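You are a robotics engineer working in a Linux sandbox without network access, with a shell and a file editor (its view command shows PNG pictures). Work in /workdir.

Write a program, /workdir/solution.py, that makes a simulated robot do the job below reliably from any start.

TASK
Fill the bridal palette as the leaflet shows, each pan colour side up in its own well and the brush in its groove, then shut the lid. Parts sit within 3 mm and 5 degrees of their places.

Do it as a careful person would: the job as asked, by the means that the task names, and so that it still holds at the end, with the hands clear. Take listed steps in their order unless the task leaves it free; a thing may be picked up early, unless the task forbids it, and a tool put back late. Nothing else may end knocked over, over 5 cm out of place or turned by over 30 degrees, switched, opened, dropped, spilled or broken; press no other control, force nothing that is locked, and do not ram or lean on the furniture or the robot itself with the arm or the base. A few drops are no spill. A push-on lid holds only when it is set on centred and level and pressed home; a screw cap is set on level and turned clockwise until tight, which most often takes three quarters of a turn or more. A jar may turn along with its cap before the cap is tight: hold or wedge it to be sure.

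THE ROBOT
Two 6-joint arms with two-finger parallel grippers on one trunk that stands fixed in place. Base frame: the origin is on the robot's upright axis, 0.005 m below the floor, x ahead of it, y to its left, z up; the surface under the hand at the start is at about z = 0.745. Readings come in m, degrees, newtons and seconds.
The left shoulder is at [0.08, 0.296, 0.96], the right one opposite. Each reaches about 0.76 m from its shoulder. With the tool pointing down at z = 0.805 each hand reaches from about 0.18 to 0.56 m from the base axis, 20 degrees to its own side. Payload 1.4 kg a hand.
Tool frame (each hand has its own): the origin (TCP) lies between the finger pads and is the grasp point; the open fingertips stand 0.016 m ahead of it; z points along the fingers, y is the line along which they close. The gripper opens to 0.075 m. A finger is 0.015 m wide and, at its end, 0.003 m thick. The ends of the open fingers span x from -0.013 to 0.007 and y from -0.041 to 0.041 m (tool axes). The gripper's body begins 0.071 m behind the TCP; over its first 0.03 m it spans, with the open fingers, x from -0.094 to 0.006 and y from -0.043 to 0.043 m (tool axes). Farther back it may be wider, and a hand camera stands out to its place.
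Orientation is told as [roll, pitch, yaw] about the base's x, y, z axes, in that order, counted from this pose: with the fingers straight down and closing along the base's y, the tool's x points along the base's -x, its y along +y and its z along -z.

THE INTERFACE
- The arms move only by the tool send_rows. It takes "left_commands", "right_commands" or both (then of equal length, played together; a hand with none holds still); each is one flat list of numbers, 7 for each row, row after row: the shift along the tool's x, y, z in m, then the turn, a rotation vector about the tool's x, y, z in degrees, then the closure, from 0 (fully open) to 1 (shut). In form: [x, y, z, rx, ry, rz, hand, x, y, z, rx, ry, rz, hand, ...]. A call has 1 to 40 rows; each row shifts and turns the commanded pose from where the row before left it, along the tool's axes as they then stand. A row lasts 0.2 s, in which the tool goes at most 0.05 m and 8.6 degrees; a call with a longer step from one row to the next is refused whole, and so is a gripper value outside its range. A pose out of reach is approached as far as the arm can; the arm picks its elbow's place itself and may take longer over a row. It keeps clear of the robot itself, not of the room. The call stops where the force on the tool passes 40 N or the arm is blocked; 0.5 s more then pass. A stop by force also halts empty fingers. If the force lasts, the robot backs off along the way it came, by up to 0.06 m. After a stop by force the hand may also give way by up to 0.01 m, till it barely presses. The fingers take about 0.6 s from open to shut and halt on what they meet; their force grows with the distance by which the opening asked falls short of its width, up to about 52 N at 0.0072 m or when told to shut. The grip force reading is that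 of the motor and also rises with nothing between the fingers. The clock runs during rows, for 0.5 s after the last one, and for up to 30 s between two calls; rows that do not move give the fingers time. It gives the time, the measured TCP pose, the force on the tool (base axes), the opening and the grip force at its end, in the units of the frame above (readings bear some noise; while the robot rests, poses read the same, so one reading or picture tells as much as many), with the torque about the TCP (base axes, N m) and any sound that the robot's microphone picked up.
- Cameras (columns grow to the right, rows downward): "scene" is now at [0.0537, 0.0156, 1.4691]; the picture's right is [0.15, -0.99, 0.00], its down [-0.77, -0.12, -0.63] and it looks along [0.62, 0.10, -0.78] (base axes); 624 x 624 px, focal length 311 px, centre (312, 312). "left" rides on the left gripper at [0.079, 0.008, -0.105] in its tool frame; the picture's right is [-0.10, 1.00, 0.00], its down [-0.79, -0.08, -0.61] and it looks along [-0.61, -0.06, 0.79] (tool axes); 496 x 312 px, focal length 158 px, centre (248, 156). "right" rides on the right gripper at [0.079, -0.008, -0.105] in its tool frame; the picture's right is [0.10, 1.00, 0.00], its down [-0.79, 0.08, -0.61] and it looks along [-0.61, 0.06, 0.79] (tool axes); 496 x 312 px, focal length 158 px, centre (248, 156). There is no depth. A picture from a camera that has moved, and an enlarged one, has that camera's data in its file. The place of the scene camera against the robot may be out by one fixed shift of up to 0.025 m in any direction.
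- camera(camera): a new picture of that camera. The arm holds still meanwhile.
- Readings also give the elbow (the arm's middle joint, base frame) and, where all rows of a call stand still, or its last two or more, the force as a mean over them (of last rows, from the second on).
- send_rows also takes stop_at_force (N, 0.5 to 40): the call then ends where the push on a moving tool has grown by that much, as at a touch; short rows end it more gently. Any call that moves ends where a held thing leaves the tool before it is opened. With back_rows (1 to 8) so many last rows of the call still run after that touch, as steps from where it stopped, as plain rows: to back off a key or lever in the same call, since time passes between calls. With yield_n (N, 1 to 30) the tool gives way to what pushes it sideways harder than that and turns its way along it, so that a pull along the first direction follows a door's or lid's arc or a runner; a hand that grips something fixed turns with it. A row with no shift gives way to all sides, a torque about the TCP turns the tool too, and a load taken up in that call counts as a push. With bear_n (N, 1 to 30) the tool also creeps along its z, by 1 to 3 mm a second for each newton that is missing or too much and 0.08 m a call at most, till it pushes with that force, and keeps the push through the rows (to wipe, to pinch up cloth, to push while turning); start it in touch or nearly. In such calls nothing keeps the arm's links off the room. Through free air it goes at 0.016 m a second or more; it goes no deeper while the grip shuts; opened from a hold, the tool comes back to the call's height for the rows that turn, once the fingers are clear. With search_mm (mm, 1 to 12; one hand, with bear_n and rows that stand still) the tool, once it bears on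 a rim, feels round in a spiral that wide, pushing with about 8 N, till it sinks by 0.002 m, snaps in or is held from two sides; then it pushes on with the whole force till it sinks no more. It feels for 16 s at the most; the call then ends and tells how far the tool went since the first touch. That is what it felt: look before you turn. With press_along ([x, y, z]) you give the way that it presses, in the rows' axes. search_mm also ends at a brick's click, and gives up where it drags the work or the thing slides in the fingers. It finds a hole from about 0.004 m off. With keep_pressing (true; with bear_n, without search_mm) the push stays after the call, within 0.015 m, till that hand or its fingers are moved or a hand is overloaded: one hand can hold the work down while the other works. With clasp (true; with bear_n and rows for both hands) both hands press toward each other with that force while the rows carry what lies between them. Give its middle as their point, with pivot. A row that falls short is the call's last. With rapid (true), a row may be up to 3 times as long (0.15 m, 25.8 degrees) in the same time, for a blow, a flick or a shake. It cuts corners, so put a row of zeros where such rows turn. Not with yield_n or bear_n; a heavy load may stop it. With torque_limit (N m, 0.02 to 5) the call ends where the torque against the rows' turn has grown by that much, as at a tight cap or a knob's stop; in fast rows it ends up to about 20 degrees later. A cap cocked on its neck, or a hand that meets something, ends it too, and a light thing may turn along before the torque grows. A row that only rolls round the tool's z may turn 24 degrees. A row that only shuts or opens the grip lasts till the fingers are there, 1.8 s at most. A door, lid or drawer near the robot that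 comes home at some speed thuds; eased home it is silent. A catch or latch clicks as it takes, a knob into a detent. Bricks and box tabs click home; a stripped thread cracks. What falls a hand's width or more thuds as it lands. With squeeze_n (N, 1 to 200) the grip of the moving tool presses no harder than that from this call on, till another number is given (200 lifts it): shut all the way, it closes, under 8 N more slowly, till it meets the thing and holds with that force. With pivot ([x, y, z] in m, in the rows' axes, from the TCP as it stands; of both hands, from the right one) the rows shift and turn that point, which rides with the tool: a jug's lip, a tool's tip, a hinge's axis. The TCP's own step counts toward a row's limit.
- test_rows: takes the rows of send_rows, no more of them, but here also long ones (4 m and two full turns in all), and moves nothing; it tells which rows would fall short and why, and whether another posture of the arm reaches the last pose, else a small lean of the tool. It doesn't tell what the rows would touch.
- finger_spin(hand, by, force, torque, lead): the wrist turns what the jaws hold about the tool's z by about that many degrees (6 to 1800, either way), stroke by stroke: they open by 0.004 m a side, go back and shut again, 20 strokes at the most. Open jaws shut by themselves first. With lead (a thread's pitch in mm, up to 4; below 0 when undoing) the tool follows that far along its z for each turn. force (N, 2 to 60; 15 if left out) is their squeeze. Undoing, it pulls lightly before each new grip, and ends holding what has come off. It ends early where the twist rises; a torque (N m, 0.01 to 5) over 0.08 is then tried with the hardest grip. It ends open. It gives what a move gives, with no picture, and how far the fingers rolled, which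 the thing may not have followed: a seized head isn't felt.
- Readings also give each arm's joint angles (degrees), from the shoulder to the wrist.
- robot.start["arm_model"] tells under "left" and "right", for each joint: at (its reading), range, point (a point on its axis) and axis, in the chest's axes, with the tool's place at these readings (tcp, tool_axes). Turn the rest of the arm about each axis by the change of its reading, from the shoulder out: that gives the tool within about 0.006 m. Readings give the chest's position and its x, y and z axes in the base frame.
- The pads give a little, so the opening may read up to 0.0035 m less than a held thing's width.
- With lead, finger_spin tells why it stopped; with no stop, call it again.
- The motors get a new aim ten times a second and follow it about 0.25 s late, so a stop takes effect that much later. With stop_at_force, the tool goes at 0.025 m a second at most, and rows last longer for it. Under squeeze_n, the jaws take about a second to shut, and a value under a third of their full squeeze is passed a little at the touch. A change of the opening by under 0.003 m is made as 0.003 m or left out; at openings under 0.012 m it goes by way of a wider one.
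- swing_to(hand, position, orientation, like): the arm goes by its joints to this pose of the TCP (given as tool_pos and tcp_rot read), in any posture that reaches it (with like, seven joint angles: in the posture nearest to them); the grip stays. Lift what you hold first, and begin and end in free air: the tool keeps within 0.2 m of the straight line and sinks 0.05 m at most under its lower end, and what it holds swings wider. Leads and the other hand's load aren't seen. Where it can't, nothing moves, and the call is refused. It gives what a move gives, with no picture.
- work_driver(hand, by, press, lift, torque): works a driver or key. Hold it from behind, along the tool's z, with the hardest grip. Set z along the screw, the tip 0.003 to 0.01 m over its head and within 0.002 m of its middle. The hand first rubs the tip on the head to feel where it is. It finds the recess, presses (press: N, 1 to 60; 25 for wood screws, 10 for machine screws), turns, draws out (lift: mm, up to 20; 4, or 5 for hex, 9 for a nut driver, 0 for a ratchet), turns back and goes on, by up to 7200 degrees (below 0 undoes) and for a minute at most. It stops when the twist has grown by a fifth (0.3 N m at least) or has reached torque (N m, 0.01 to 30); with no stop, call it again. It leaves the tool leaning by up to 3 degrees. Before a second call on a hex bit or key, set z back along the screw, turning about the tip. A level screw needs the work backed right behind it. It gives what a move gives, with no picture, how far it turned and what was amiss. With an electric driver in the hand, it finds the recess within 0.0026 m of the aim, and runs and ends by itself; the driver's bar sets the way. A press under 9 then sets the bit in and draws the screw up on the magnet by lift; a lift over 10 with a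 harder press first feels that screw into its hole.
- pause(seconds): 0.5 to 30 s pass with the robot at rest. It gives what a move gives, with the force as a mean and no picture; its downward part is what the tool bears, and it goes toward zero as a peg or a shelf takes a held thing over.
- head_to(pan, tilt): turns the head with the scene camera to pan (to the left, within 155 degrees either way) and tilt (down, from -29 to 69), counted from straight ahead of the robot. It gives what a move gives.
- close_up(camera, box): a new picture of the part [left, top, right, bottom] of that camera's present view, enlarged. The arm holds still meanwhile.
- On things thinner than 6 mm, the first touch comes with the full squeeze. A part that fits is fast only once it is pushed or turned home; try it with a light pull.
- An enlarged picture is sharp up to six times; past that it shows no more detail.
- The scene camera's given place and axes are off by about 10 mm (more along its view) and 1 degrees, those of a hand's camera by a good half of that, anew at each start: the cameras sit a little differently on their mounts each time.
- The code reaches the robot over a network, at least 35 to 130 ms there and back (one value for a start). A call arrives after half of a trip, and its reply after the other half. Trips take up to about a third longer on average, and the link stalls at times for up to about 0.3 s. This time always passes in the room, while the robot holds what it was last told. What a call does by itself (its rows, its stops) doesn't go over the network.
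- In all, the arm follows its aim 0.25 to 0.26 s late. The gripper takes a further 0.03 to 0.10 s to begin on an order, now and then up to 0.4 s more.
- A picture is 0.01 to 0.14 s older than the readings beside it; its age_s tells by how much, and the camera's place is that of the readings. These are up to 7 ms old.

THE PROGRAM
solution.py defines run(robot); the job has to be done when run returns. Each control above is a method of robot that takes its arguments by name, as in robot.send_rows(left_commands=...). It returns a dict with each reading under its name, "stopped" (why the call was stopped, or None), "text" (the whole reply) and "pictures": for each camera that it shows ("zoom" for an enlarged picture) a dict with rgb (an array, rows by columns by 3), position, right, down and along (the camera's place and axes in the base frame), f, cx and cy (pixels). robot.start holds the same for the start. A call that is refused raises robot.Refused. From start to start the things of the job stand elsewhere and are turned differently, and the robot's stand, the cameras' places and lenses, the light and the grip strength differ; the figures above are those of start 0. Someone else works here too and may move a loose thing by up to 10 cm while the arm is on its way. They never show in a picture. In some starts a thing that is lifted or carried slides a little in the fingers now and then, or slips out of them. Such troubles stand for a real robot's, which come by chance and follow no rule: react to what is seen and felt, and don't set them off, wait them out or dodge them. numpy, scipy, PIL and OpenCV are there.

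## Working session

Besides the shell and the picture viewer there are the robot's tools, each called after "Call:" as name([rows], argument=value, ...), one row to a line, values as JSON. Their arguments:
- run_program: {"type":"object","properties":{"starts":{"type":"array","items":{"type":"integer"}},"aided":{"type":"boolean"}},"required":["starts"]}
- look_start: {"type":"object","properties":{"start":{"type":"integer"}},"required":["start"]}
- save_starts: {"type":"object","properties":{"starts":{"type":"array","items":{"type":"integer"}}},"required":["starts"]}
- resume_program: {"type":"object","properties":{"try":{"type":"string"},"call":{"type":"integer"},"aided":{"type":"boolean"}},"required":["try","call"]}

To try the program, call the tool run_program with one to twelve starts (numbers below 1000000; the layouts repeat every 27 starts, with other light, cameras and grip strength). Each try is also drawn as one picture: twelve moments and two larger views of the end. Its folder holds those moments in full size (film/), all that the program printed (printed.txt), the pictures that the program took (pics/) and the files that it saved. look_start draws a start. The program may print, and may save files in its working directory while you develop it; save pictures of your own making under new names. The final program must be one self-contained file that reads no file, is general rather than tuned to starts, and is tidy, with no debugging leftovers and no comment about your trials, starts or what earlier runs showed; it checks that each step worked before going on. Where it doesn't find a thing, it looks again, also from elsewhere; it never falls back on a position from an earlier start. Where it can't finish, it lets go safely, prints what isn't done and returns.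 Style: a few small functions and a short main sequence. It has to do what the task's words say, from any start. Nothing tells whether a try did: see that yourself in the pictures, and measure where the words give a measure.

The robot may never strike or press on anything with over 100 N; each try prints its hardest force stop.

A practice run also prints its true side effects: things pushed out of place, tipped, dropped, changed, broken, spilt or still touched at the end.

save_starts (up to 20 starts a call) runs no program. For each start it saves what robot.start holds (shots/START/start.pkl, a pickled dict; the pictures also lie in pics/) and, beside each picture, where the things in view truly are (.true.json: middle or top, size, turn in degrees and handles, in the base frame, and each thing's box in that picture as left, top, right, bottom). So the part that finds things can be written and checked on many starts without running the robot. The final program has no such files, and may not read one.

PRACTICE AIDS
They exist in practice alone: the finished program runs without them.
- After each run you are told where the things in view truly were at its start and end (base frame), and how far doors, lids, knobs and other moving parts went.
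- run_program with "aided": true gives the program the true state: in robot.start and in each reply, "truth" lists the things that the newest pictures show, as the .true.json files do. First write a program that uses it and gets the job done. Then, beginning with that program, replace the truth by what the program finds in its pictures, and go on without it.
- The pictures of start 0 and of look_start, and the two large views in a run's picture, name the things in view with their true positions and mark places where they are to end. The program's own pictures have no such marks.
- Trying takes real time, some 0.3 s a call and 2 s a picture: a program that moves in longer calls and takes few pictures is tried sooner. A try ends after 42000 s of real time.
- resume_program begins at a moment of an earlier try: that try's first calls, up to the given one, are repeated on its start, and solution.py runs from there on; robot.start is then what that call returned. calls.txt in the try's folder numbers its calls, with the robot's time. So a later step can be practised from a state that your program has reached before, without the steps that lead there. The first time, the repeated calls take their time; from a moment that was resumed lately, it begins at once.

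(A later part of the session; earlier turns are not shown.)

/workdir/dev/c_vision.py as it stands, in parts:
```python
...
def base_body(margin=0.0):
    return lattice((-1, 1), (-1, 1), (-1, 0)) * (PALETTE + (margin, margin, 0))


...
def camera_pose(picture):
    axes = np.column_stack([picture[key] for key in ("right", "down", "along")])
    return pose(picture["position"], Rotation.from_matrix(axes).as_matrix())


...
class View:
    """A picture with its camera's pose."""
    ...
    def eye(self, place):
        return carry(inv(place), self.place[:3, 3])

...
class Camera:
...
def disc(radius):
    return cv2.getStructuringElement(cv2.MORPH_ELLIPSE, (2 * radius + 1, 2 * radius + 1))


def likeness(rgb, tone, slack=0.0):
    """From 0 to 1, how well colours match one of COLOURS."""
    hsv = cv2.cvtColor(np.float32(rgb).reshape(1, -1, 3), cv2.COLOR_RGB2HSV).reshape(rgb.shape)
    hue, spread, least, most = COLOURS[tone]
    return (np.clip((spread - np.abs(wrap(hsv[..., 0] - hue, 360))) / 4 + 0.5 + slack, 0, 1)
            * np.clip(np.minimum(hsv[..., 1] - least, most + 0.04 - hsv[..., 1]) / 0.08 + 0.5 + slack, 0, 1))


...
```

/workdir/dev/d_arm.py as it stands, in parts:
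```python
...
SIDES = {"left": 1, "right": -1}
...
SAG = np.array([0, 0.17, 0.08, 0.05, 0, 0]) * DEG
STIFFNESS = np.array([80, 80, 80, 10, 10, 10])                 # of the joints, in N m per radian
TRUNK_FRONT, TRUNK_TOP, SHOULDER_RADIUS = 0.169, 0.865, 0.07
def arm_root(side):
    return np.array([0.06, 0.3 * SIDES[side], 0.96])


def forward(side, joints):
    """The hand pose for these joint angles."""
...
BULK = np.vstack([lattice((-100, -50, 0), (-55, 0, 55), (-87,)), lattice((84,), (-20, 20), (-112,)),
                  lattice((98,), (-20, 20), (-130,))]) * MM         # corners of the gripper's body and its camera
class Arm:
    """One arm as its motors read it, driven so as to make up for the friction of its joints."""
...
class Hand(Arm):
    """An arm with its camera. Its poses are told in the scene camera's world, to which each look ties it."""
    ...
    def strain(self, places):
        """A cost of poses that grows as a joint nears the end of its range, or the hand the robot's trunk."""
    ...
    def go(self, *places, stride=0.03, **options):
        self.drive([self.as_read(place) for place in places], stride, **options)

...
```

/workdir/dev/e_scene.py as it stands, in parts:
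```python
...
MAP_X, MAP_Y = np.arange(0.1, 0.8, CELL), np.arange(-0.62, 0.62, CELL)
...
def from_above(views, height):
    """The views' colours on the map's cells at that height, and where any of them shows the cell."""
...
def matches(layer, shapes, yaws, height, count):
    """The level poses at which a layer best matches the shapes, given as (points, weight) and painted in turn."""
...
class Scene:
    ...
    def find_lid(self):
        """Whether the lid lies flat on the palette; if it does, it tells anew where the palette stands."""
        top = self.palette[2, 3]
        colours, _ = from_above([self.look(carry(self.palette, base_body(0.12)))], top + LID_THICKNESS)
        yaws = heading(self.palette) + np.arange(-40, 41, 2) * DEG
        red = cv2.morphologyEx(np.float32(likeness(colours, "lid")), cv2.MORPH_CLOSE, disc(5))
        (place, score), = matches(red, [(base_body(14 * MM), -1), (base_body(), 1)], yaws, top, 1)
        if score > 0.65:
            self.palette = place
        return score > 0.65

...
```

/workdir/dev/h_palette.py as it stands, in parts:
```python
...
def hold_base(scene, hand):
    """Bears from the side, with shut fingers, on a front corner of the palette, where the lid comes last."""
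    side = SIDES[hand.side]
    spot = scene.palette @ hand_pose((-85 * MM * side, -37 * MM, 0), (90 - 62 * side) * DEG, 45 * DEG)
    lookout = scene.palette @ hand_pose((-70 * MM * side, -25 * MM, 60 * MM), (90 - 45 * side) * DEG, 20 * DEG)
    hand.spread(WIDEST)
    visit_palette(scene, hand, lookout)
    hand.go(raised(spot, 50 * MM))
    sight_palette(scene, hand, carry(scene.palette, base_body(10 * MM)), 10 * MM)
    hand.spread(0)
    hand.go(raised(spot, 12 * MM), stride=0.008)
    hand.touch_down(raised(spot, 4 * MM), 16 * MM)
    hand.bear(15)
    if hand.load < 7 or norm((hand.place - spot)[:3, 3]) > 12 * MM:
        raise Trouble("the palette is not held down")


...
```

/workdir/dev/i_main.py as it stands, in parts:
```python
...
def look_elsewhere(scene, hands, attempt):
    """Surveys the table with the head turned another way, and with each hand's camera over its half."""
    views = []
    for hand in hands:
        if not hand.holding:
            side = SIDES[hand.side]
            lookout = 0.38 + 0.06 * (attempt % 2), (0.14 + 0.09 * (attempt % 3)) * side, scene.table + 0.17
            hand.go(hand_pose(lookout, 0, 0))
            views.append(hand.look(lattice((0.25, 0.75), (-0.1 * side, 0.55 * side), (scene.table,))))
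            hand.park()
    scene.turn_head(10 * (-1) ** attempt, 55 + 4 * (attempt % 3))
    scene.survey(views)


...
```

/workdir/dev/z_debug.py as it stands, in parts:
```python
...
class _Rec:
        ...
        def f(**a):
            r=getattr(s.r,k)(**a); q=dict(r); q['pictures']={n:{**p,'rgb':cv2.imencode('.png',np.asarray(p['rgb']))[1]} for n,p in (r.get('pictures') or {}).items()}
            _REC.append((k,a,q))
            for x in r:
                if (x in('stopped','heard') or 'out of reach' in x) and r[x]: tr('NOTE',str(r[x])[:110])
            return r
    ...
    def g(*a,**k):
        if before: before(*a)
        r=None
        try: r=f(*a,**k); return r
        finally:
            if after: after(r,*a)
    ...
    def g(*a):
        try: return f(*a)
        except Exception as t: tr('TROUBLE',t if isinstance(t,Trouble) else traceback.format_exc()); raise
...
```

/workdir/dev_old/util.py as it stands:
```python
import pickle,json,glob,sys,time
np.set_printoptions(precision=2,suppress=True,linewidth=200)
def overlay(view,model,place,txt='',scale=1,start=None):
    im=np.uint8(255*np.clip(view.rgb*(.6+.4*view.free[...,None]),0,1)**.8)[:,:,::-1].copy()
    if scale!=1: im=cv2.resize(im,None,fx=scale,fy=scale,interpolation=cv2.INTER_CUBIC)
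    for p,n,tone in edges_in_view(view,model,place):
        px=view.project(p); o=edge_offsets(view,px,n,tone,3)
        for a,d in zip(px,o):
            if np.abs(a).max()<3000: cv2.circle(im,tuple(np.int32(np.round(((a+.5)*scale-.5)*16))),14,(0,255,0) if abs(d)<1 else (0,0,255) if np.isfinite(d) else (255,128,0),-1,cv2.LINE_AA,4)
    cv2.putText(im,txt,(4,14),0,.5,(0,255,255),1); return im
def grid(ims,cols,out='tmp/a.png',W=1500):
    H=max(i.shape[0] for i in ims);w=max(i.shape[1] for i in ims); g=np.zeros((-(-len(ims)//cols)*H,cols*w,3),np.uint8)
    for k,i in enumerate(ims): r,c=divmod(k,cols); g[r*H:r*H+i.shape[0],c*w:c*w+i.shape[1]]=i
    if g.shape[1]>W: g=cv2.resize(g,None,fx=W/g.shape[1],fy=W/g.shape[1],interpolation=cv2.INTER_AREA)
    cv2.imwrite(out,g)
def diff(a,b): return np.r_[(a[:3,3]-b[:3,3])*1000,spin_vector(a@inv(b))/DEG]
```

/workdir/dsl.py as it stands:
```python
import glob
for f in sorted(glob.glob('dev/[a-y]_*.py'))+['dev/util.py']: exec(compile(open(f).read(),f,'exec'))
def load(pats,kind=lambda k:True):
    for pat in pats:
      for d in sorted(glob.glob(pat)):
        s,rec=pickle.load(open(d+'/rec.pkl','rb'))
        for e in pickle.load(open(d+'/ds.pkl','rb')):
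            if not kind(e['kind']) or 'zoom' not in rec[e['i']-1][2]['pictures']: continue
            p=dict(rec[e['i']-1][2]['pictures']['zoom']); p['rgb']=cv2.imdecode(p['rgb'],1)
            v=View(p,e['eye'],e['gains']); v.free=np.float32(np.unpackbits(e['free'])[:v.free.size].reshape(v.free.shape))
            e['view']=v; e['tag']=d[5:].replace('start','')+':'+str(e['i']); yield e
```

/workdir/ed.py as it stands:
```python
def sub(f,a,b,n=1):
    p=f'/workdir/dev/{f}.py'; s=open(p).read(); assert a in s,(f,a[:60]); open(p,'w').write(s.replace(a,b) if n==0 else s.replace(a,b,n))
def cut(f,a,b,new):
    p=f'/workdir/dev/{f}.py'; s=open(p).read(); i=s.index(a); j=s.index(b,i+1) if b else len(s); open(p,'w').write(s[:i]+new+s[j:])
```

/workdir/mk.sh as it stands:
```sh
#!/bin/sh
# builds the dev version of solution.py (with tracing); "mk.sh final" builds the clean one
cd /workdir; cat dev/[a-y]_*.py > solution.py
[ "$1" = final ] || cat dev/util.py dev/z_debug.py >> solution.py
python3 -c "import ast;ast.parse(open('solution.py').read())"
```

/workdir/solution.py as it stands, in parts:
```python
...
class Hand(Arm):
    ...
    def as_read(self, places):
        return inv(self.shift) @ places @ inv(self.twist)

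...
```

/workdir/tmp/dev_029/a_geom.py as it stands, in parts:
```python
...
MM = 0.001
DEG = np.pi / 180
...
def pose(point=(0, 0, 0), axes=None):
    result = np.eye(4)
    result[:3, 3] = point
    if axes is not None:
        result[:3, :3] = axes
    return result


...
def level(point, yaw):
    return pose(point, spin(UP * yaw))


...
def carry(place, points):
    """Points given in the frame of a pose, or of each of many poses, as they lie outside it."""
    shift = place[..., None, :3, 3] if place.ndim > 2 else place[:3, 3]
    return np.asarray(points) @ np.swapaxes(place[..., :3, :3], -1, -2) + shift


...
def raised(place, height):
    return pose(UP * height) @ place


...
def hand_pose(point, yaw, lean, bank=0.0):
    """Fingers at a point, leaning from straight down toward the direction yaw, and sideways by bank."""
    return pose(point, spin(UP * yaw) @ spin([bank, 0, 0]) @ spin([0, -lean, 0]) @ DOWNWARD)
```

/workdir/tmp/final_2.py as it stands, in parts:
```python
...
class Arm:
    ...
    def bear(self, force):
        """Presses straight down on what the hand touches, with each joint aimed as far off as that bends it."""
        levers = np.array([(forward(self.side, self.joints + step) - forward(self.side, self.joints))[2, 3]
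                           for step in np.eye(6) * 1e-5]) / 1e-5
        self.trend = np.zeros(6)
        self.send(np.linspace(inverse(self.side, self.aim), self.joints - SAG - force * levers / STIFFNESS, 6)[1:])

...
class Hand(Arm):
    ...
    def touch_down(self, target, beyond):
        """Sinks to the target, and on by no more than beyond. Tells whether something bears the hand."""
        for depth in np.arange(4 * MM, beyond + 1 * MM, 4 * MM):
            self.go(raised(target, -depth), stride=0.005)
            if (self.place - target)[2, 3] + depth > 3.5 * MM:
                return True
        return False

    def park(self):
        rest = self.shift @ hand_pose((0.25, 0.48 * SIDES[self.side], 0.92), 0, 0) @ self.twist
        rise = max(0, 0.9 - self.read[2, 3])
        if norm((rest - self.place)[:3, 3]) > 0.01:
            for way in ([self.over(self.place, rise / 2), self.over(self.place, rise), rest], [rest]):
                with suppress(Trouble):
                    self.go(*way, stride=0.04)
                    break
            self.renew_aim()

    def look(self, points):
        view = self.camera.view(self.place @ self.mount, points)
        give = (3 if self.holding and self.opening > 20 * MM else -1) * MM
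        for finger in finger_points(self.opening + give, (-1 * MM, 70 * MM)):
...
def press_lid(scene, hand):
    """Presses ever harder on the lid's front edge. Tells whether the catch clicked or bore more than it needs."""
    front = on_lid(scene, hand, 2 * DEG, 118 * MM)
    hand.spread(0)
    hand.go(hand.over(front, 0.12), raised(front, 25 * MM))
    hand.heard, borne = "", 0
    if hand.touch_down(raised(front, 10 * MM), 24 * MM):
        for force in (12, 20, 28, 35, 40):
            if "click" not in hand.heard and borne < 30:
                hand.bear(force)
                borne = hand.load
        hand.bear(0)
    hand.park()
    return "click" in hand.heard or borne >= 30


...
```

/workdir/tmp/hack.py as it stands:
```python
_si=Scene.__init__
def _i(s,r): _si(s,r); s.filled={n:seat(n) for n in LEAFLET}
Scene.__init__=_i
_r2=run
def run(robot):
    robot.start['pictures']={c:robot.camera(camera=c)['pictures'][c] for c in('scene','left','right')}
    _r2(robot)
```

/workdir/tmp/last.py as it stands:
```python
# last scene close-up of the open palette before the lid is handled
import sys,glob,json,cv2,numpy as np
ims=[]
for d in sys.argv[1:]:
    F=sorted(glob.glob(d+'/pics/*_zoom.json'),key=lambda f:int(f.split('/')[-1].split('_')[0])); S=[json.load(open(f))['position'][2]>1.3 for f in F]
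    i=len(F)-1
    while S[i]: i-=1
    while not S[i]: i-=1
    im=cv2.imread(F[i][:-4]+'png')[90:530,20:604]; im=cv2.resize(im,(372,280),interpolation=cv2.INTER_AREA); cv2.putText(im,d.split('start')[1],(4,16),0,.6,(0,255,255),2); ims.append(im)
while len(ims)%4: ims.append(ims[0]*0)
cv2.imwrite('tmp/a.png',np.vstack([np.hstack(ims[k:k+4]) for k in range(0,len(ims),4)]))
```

```bash
cd /workdir; python3 - <<'EOF'
from ed import *
sub('h_palette','''    side = SIDES[hand.side]
    spot = scene.palette @ hand_pose((-85 * MM * side, -37 * MM, 0), (90 - 62 * side) * DEG, 45 * DEG)
''','''    side, turns = SIDES[hand.side], np.arange(62, 86)
    spots = np.array([hand_pose((-85 * MM * side, -37 * MM, 0), (90 - turn * side) * DEG, 45 * DEG) for turn in turns])
''')
sub('h_palette','''    hand.go(raised(spot, 50 * MM))
''','''    spot = scene.palette @ spots[np.argmin(hand.strain(scene.palette @ spots) + turns / 40)]
    hand.go(raised(spot, 50 * MM))
''')
sub('e_scene','''        red = cv2.morphologyEx(np.float32(likeness(colours, "lid")), cv2.MORPH_CLOSE, disc(5))
''','''        glare = np.clip((colours.min(axis=2) - 0.62) / 0.1, 0, 1)
        red = cv2.morphologyEx(np.float32(np.maximum(likeness(colours, "lid"), glare)), cv2.MORPH_CLOSE, disc(5))
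''')
EOF
cat > tmp/lid2.py <<'EOF'
import sys,json
exec(open('dsl.py').read())
def pic(f): p=json.load(open(f[:-3]+'json')); p['rgb']=cv2.imread(f)[:,:,::-1]; return p
def score(colours,top,g):
    L=likeness(colours,"lid")
    if g: L=np.maximum(L,np.clip((colours.min(axis=2)-g)/.1,0,1))
    red=cv2.morphologyEx(np.float32(L),cv2.MORPH_CLOSE,disc(5))
    return matches(red,[(base_body(14*MM),-1),(base_body(),1)],(-90+np.arange(-40,41,4))*DEG,top,1)[0]
for d in sys.argv[1:]:
    F=sorted(glob.glob(d+'/pics/*_zoom.png'),key=lambda f:int(f.split('/')[-1].split('_')[0])); S=[json.load(open(f[:-3]+'json'))['position'][2]>1.3 for f in F]
    i=len(F)-1
    while S[i]: i-=1
    while not S[i]: i-=1
    class R: start={'pictures':{'scene':pic(d+'/pics/000_scene.png')}}
    c=Camera(R,'scene'); V=lambda f:View(pic(f),camera_pose(pic(f)),c.gains)
    a,_=from_above([V(F[-1])],.78); b,_=from_above([V(F[i-1]),V(F[i-2])],.78); b[MAP_X>.6]=0
    o,n=score(a,.77,0),score(a,.77,.62)
    print(d[-3:],f'{o[1]:.2f}>{n[1]:.2f} d{norm((o[0]-n[0])[:3,3])*1000:.0f} open {score(b,.77,0)[1]:.2f}>{score(b,.77,.62)[1]:.2f} white {c.gains.min():.2f}',end=' | ')
EOF
python3 tmp/lid2.py runs/035_* runs/036_* runs/031_*
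python3 - <<'EOF'
exec(open('dsl.py').read())
s,rec=pickle.load(open('runs/037_start816/rec.pkl','rb'))
for i,(k,a,r) in enumerate(rec):
    if "robot's body" in r.get('text',''):
        side='left' if 'left_commands' in a else 'right'; p=rec[i-1][2]
        class R: start=p
        h=Arm(R,side); c=carry(h.read,BULK); g=np.maximum(c[:,0]-TRUNK_FRONT,c[:,2]-TRUNK_TOP)
        print(i,side,round(g.min()*1000),r['text'].split('short by')[1][:8],end=' | ')
EOF
```

```text
813 0.76>0.73 d0 open 0.26>0.42 white 1.03 | 814 0.77>0.73 d0 open 0.31>0.44 white 1.01 | 815 0.90>0.87 d0 open 0.26>0.32 white 1.12 | 817 0.75>0.75 d0 open 0.39>0.40 white 1.30 | 819 0.94>0.91 d0 open 0.29>0.32 white 0.85 | 820 0.92>0.89 d0 open 0.33>0.36 white 0.93 | 821 0.87>0.83 d0 open 0.30>0.36 white 0.94 | 822 0.63>0.63 d0 open 0.31>0.40 white 1.07 | 825 0.71>0.69 d0 open 0.23>0.38 white 1.13 | 831 0.85>0.85 d0 open 0.22>0.47 white 1.29 | 832 0.79>0.79 d0 open 0.27>0.51 white 1.14 | 833 0.67>0.65 d2 open 0.41>0.41 white 1.15 | 810 0.73>0.71 d0 open 0.28>0.43 white 1.07 | 811 0.92>0.90 d0 open 0.30>0.38 white 1.11 | 812 0.84>0.82 d2 open 0.31>0.35 white 1.16 | 816 0.39>0.72 d3 open 0.28>0.43 white 0.94 | 818 0.88>0.85 d2 open 0.27>0.47 white 1.14 | 823 0.76>0.74 d0 open 0.40>0.43 white 1.12 | 826 0.79>0.76 d0 open 0.23>0.51 white 0.96 | 828 0.73>0.72 d16 open 0.23>0.40 white 1.00 | 830 0.87>0.83 d2 open 0.27>0.42 white 0.93 | 834 0.75>0.71 d4 open 0.23>0.42 white 0.97 | 835 0.70>0.67 d0 open 0.24>0.33 white 1.05 | 836 0.77>0.72 d4 open 0.30>0.33 white 1.04 | 540 0.82>0.78 d2 open 0.24>0.41 white 1.11 | 541 0.76>0.73 d2 open 0.31>0.37 white 1.07 | 542 0.91>0.88 d0 open 0.28>0.41 white 0.89 | 546 0.88>0.87 d0 open 0.27>0.37 white 0.91 | 548 0.85>0.82 d0 open 0.29>0.45 white 1.11 | 553 0.86>0.83 d0 open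 0.32>0.39 white 1.00 | 554 0.88>0.86 d0 open 0.27>0.42 white 1.03 | 556 0.80>0.86 d0 open 0.27>0.35 white 0.88 | 557 0.79>0.78 d0 open 0.33>0.40 white 1.10 | 558 0.68>0.82 d18 open 0.32>0.36 white 1.01 | 559 0.82>0.82 d0 open 0.34>0.40 white 1.32 | 560 0.91>0.87 d0 open 0.30>0.31 white 0.88 | 27 left 22  0.013 m | 41 right 31  0.004 m | 56 left 21  0.014 m | 71 left 24  0.009 m | 85 right 34  0.013 m | 100 left 19  0.018 m | 115 left 17  0.006 m | 128 right 36  0.006 m | 143 left 17  0.005 m | 158 left 17  0.005 m | 
```

```bash
cd /workdir; python3 - <<'EOF'
from ed import *
sub('h_palette','''    spot = scene.palette @ spots[np.argmin(hand.strain(scene.palette @ spots) + turns / 40)]
''','''    bent_back = pose((-20 * MM, 0, 0)) @ scene.palette @ spots
    spot = scene.palette @ spots[np.argmin(hand.strain(bent_back) + turns / 40)]
''')
s=open('tmp/lid2.py').read()
s=s[:s.index('    a,_=from_above')]+'''    v=V(F[-1]); A=[(from_above([v],h)[0],h) for h in (.74,.76,.78,.80)]
    o=max((score(a,h,0)[1],h) for a,h in A); n=max((score(a,h,.62)[1],h) for a,h in A)
    print(d[-3:],f'{o[0]:.2f}>{n[0]:.2f} {n[1]}',end=' | ')
    L=np.maximum(likeness(v.rgb,'lid'),np.clip((v.rgb.min(axis=2)-.62)/.1,0,1))
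    ims.append(np.vstack([cv2.resize(x[130:450,130:490],(180,160)) for x in (cv2.imread(F[-1]),cv2.cvtColor(np.uint8(L*255),cv2.COLOR_GRAY2BGR))]))
cv2.imwrite('tmp/a.png',np.hstack(ims))
'''
open('tmp/lid3.py','w').write('ims=[]\n'+s)
EOF
rm -f tmp/a.png; python3 tmp/lid3.py runs/03[156]_start{822,833,825,835,810,828,816,558}
python3 - <<'EOF'
exec(open('dsl.py').read())
for side in SIDES:
  h=Hand.__new__(Hand); h.side=side; h.shift=h.twist=pose(); s=SIDES[side]; turns=np.arange(62,86)
  spots=np.array([hand_pose((-85*MM*s,-37*MM,0),(90-t*s)*DEG,45*DEG) for t in turns])
  print('\n',side,[[int(turns[np.argmin(h.strain(pose((-.02,0,0))@level((x,y*s,.76),-np.pi/2)@spots)+turns/40)]) for y in(-.15,-.05,0,.07)] for x in (.30,.32,.34,.36,.39)])
EOF
```

```text
822 0.74>0.74 0.8 | 833 0.81>0.79 0.8 | 825 0.80>0.79 0.8 | 835 0.84>0.81 0.8 | 810 0.86>0.85 0.8 | 828 0.73>0.81 0.8 | 816 0.52>0.86 0.8 | 558 0.68>0.88 0.8 | 
 left [[85, 85, 85, 85], [83, 85, 85, 85], [69, 77, 85, 85], [62, 63, 84, 85], [62, 62, 62, 77]]

 right [[85, 85, 85, 85], [83, 85, 85, 85], [69, 77, 85, 85], [62, 63, 84, 85], [62, 62, 62, 77]]
```

View /workdir/tmp/a.png

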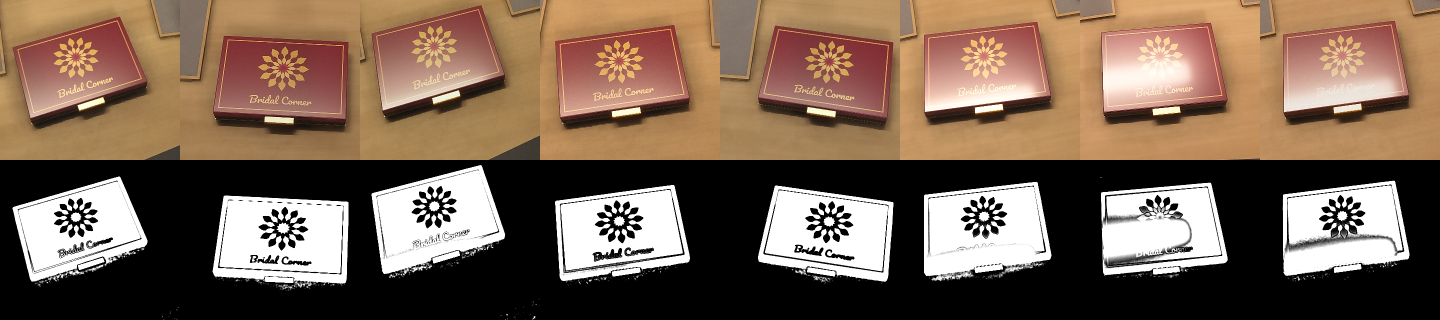

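```bash
cd /workdir; python3 - <<'EOF'
exec(open('dsl.py').read())
def gaps(side,P):
    c=carry(P,BULK); return round(np.maximum(c[:,0]-TRUNK_FRONT,c[:,2]-TRUNK_TOP).min()*1000), round((norm((c-arm_root(side))[:,:2],axis=1)-SHOULDER_RADIUS).min()*1000)
def show(side,p,tag):
    class R: start=p
    h=Arm(R,side)
    lev=np.array([(forward(side,h.joints+s)-forward(side,h.joints))[2,3] for s in np.eye(6)*1e-5])/1e-5
    A=forward(side,h.joints-SAG-15*lev/STIFFNESS)
    print(tag,side[0],gaps(side,h.read),gaps(side,A),np.int32(h.joints/DEG).tolist())
s,rec=pickle.load(open('runs/037_start816/rec.pkl','rb'))
for i,(k,a,r) in enumerate(rec):
    if "robot's body" in r.get('text','') and i<130: show('left' if 'left_commands' in a else 'right',rec[i-1][2],'STOP'+r['text'].split('short by')[1][:6])
for d in sorted(glob.glob('runs/03[02]_*'))+['runs/037_start816']:
    s,rec=pickle.load(open(d+'/rec.pkl','rb'))
    i=max(i for i,(k,a,r) in enumerate(rec) if k=='close_up' and a['camera']!='scene')
    side='left' if rec[i][1]['camera']=='right' else 'right'
    show(side,rec[i-3][2],d[-3:])
EOF
```

```text
STOP 0.013 l (22, 130) (-28, 54) [-48, 20, 151, -39, 8, 9]
STOP 0.004 r (31, 76) (-33, 6) [28, 10, 168, -46, -24, -28]
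STOP 0.014 l (21, 127) (-29, 51) [-48, 20, 152, -41, 8, 10]
STOP 0.009 l (24, 133) (-26, 56) [-48, 20, 151, -40, 8, 9]
STOP 0.013 r (34, 81) (-29, 11) [28, 10, 167, -45, -25, -29]
STOP 0.018 l (19, 125) (-31, 49) [-48, 19, 152, -41, 7, 9]
STOP 0.006 l (17, 124) (-33, 48) [-48, 19, 153, -41, 7, 9]
STOP 0.006 r (36, 83) (-26, 14) [29, 10, 166, -42, -25, -29]
273 l (67, 180) (15, 106) [-43, 27, 136, -29, 13, 10]
274 l (67, 178) (9, 94) [-46, 21, 143, -36, 11, 13]
275 r (70, 172) (12, 93) [40, 24, 142, -36, -18, -12]
277 l (75, 140) (16, 68) [-33, 19, 148, -32, 20, 22]
279 l (80, 175) (21, 95) [-40, 23, 141, -33, 14, 15]
280 l (111, 224) (57, 150) [-41, 36, 124, -23, 15, 14]
281 r (89, 140) (29, 73) [24, 21, 147, -30, -28, -26]
282 l (94, 217) (39, 136) [-45, 33, 129, -30, 13, 14]
285 l (136, 262) (82, 185) [-44, 37, 114, -15, 13, 16]
292 l (101, 256) (47, 173) [-48, 38, 118, -24, 10, 8]
541 r (74, 174) (22, 102) [42, 30, 137, -31, -13, -14]
546 l (77, 170) (20, 92) [-41, 24, 142, -34, 15, 17]
560 r (61, 144) (7, 73) [38, 22, 145, -31, -14, -13]
816 r (42, 86) (-21, 18) [26, 10, 165, -41, -27, -31]
```

```bash
cd /workdir; python3 - <<'EOF'
from ed import *
sub('h_palette','''    bent_back = pose((-20 * MM, 0, 0)) @ scene.palette @ spots
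    spot = scene.palette @ spots[np.argmin(hand.strain(bent_back) + turns / 40)]
''','''    off_trunk = carry(hand.as_read(scene.palette @ spots), BULK)[..., 0].min(axis=1) - TRUNK_FRONT
    spot = scene.palette @ spots[np.argmax(np.minimum(off_trunk, 50 * MM))]
''')
EOF
./mk.sh; cat tmp/hack.py >> solution.py
```

```text
(no output)
```

Call:
resume_program(try="036_start816", call=494, aided=true)

```text
start 816: the program ran to its end; ended at 792 s after 52 calls; force stops 0; side effects: none; picture: runs/038_start816/film.png
truly, at the start (base frame, m): bridal palette middle [0.547, -0.045, 0.75], turned 3.0 degrees; eyeshadow pan middle [0.651, -0.274, 0.756], turned -143.0 degrees; eyeshadow pan middle [0.528, 0.15, 0.756], turned 14.0 degrees; eyeshadow pan middle [0.558, -0.21, 0.756], turned 5.0 degrees; eyeshadow pan middle [0.483, 0.095, 0.756], turned 176.0 degrees; eyeshadow pan middle [0.563, 0.208, 0.756], turned 104.0 degrees; eyeshadow pan middle [0.459, 0.162, 0.756], turned -77.0 degrees; blusher pan middle [0.606, 0.104, 0.756], turned -91.0 degrees; highlighter pan middle [0.582, -0.292, 0.756], turned 35.0 degrees; eyeshadow brush middle [0.421, -0.202, 0.748], turned 32.0 degrees; brush board middle [0.566, -0.292, 0.752], turned -85.0 degrees
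truly, at the end (base frame, m): bridal palette middle [0.317, -0.051, 0.75], turned -89.0 degrees; eyeshadow pan middle [0.354, 0.022, 0.758], turned -92.0 degrees; eyeshadow pan middle [0.354, -0.02, 0.758], turned -27.0 degrees; eyeshadow pan middle [0.355, -0.062, 0.758], turned 23.0 degrees; eyeshadow pan middle [0.312, 0.021, 0.758], turned 84.0 degrees; eyeshadow pan middle [0.313, -0.021, 0.758], turned 66.0 degrees; eyeshadow pan middle [0.313, -0.063, 0.758], turned -115.0 degrees; blusher pan middle [0.356, -0.116, 0.758], turned -179.0 degrees; highlighter pan middle [0.311, -0.116, 0.758], turned 91.0 degrees; eyeshadow brush middle [0.269, -0.052, 0.758], turned -90.0 degrees; brush board middle [0.566, -0.292, 0.752], turned -85.0 degrees; palette lid middle [0.316, -0.051, 0.768], turned to -0.0 degrees (shut 0.0, open 135.0)
truly, parts that move: palette lid turns from 0 (shut) to 135 (open) degrees: 135 at the start, -0 to 135 on the way, -0 at the end
The palette is filled and its lid is shut.
```

```bash
cd /workdir; cut -c1-170 runs/038_start816/trace.txt | head -30
```

```text
[5] mount left [-0.52  2.21 -0.11]
[10] mount right [-0.21 -2.93  2.95]
[17] survey pal [0.33, -0.053, 0.79] -90.23 missing [] filled 9 [('brush', [0.4, -0.5], 0)] None
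[17] LID
[20] survey pal [0.33, -0.053, 0.79] -90.24 missing [] filled 9 [('brush', [0.3, -0.5], 0)] None
[20]   travel left [0.305, 0.017, 0.85] yaw -45 lean 20 strain 0.01
[22]    pal q 0.71 corr [17.   9.5 27.8  0.4  2.2 -0.5] 
[24]    pal q 0.71 corr [-5.1  1.9  0.5 -0.6  1.1  0.8] 
[28]   travel right [0.396, -0.088, 0.945] yaw 32 lean 11 strain 0.38
[30]    pal q 0.72 corr [  6.3 -20.2  35.5  -3.2   3.2  -4.7] 
[45] NOTE click
[48] NOTE pressed True
```

```bash
cd /workdir; cat > tmp/pat.py <<'EOF'
import glob,json,re,sys
for d in sys.argv[2:]:
    calls=[l.split() for l in open(d+'/calls.txt') if l[0].isdigit()]
    cu=[int(c[0]) for c in calls if c[-1]=='close_up']
    ps=sorted(glob.glob(d+'/pics/*_zoom.json'),key=lambda f:int(f.split('/')[-1].split('_')[0]))
    sc={i:json.load(open(p))['position'][2]>1.3 for i,p in zip(cu,ps)}
    s=''.join((' ' if c[-1]=='swing_to' else '')+({'send_rows':'r','swing_to':'','head_to':'H'}.get(c[-1],'S' if sc.get(int(c[0])) else 'h')) for c in calls)
    print(d[-3:],'lays',len(re.findall('rrrhhr? ',s)),'surveys',len(re.findall('S+r',s)),s[-int(sys.argv[1]):])
EOF
python3 tmp/pat.py 70 runs/036_start835 runs/035_start817; rm -f tmp/a.png; python3 tmp/last.py runs/036_*
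```

```text
835 lays 8 surveys 13 rhrhhrrrhrhrrrrr SSSSSSrhrhrrrrrhrrrrr rrr Srrrrrr SSSSSSrrrrrrrrrrr S
817 lays 8 surveys 13 hrrrhrrrhrrrrr SSSSSSrhrhrrrrrrhrrrrr rrr Srrrrrrr SSSSSSrrrrrrrrrrr S
```

View /workdir/tmp/a.png

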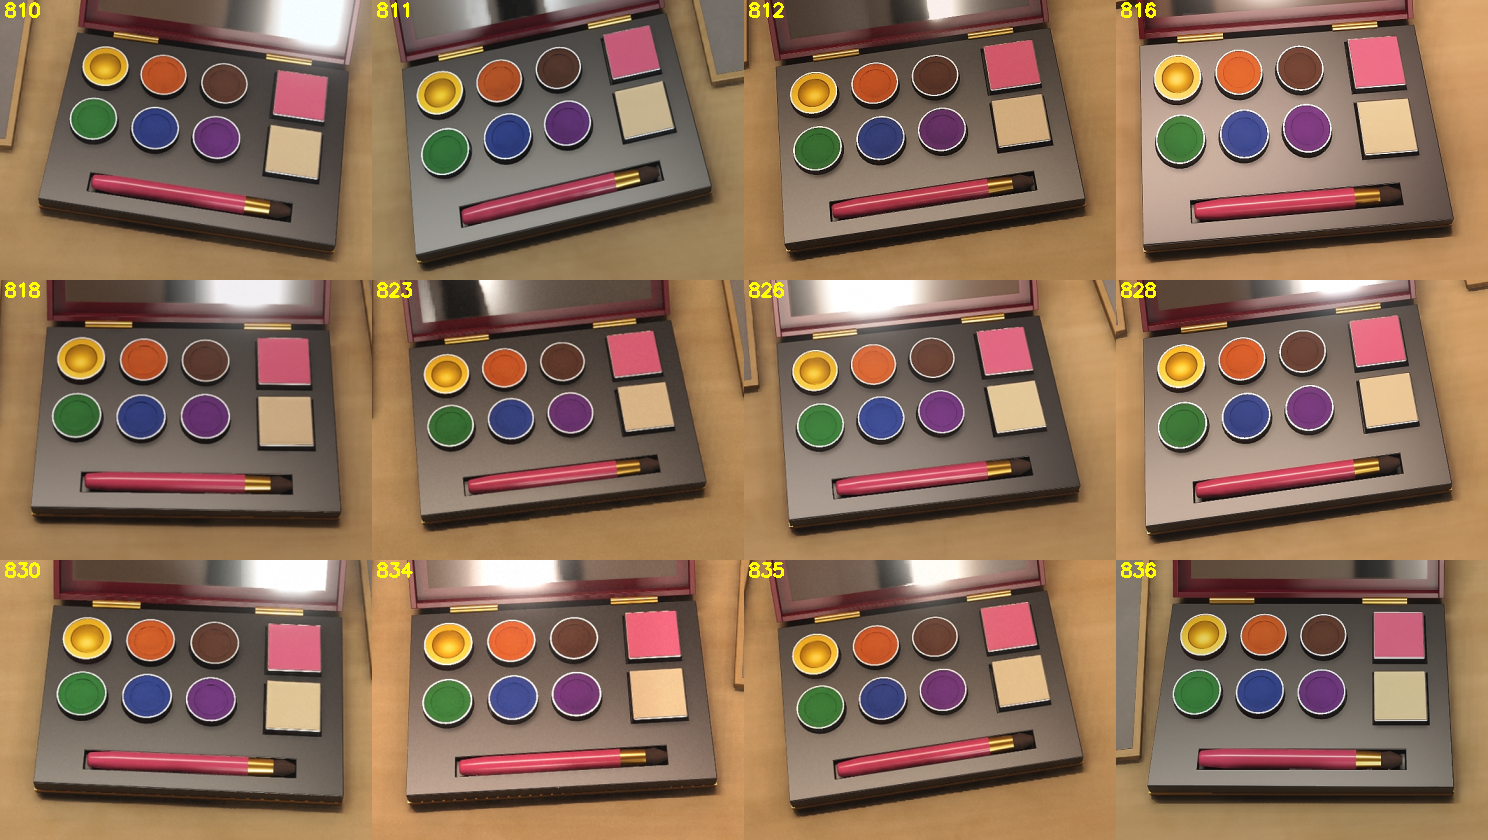

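```bash
cd /workdir; grep swing runs/036_start835/calls.txt | tail -5 | tr '\n' ';'; tail -28 runs/036_start835/calls.txt | head -10 | tr '\n' ';'; cat > solution.py <<'EOF'
def run(robot):
    print(robot.start['text'][:200]); print({k:v for k,v in robot.start.items() if 'contact' in k or k in('heard','stopped')})
EOF
```

```text
338 474.7 s swing_to;360 517.2 s swing_to;364 529.6 s swing_to;372 547.5 s swing_to;390 576.2 s swing_to;364 529.6 s swing_to;365 529.8 s close_up;366 535.4 s send_rows;367 537.4 s send_rows;368 539.1 s send_rows;369 540.7 s send_rows;370 542.1 s send_rows;371 546.6 s send_rows;372 547.5 s swing_to;373 547.6 s close_up;
```

Call:
resume_program(try="036_start835", call=370)

```text
start 835: the program ran to its end; ended at 542 s after 0 calls; force stops 1, the hardest at 40 N; side effects: pl case lid is still touched; picture: runs/039_start835/film.png
truly, at the start (base frame, m): bridal palette middle [0.498, -0.045, 0.758], turned -91.0 degrees; eyeshadow pan middle [0.584, -0.301, 0.764], turned -105.0 degrees; eyeshadow pan middle [0.597, 0.129, 0.764], turned -89.0 degrees; eyeshadow pan middle [0.508, -0.311, 0.764], turned -32.0 degrees; eyeshadow pan middle [0.519, 0.192, 0.764], turned -155.0 degrees; eyeshadow pan middle [0.577, 0.257, 0.764], turned 26.0 degrees; eyeshadow pan middle [0.446, 0.17, 0.764], turned -101.0 degrees; blusher pan middle [0.591, 0.191, 0.764], turned 174.0 degrees; highlighter pan middle [0.385, -0.168, 0.761], turned 178.0 degrees; eyeshadow brush middle [0.403, -0.241, 0.763], turned 147.0 degrees; brush board middle [0.503, -0.279, 0.76], turned -99.0 degrees
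truly, at the end (base frame, m): bridal palette middle [0.365, -0.01, 0.758], turned -90.0 degrees; eyeshadow pan middle [0.402, 0.063, 0.766], turned -54.0 degrees; eyeshadow pan middle [0.403, -0.022, 0.766], turned -3.0 degrees; eyeshadow pan middle [0.361, 0.062, 0.766], turned 178.0 degrees; eyeshadow pan middle [0.361, -0.022, 0.766], turned -131.0 degrees; highlighter pan middle [0.359, -0.075, 0.766], turned -180.0 degrees; palette lid middle [0.363, -0.01, 0.776], turned to -0.0 degrees (shut 0.0, open 135.0); pan board middle [0.523, 0.2, 0.754], turned -101.0 degrees; brush board middle [0.503, -0.279, 0.76], turned -99.0 degrees
truly, parts that move: palette lid turns from 0 (shut) to 135 (open) degrees: 135 at the start, -0 to 135 on the way, -0 at the end
time: 542.1
left_tool_pos: [0.2564, 0.478, 0.9343]
left_tcp_rot: [-0.6, 0.4, -0.1]
left_contact_force: [-0.3, -0.2, -0.9]
left_torque: [0.0, 0.02, -0.02]
left_opening: 0.0
left_gripper_force: 0.0
left
{'stopped': 'stopped in row 4 (right hand): the force on the tool passed its limit at 40 N (the readings are from after the stop); the commanded pose is now the measured one', 'left_contact_force': [-0.3, -0.2, -0.9], 'right_contact_force': [-1.0, -0.1, 3.2], 'heard': 'click'}
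```

```bash
cd /workdir; python3 - <<'EOF'
from ed import *
sub('h_palette','''    if hand.touch_down(raised(front, 10 * MM), 24 * MM):
        for force in (12, 20, 28, 35, 40):
            if "click" not in hand.heard and borne < 30:
                hand.bear(force)
                borne = hand.load
        hand.bear(0)
''','''    with suppress(Trouble):
        if hand.touch_down(raised(front, 10 * MM), 24 * MM):
            for force in range(12, 41, 4):
                if "click" not in hand.heard and borne < 30:
                    hand.bear(force)
                    borne = hand.load
            hand.bear(0)
''')
EOF
./mk.sh final; awk 'length>120' solution.py; cp solution.py tmp/final_3.py; diff tmp/final_2.py solution.py | grep -c '^>'
```

```text
13
```

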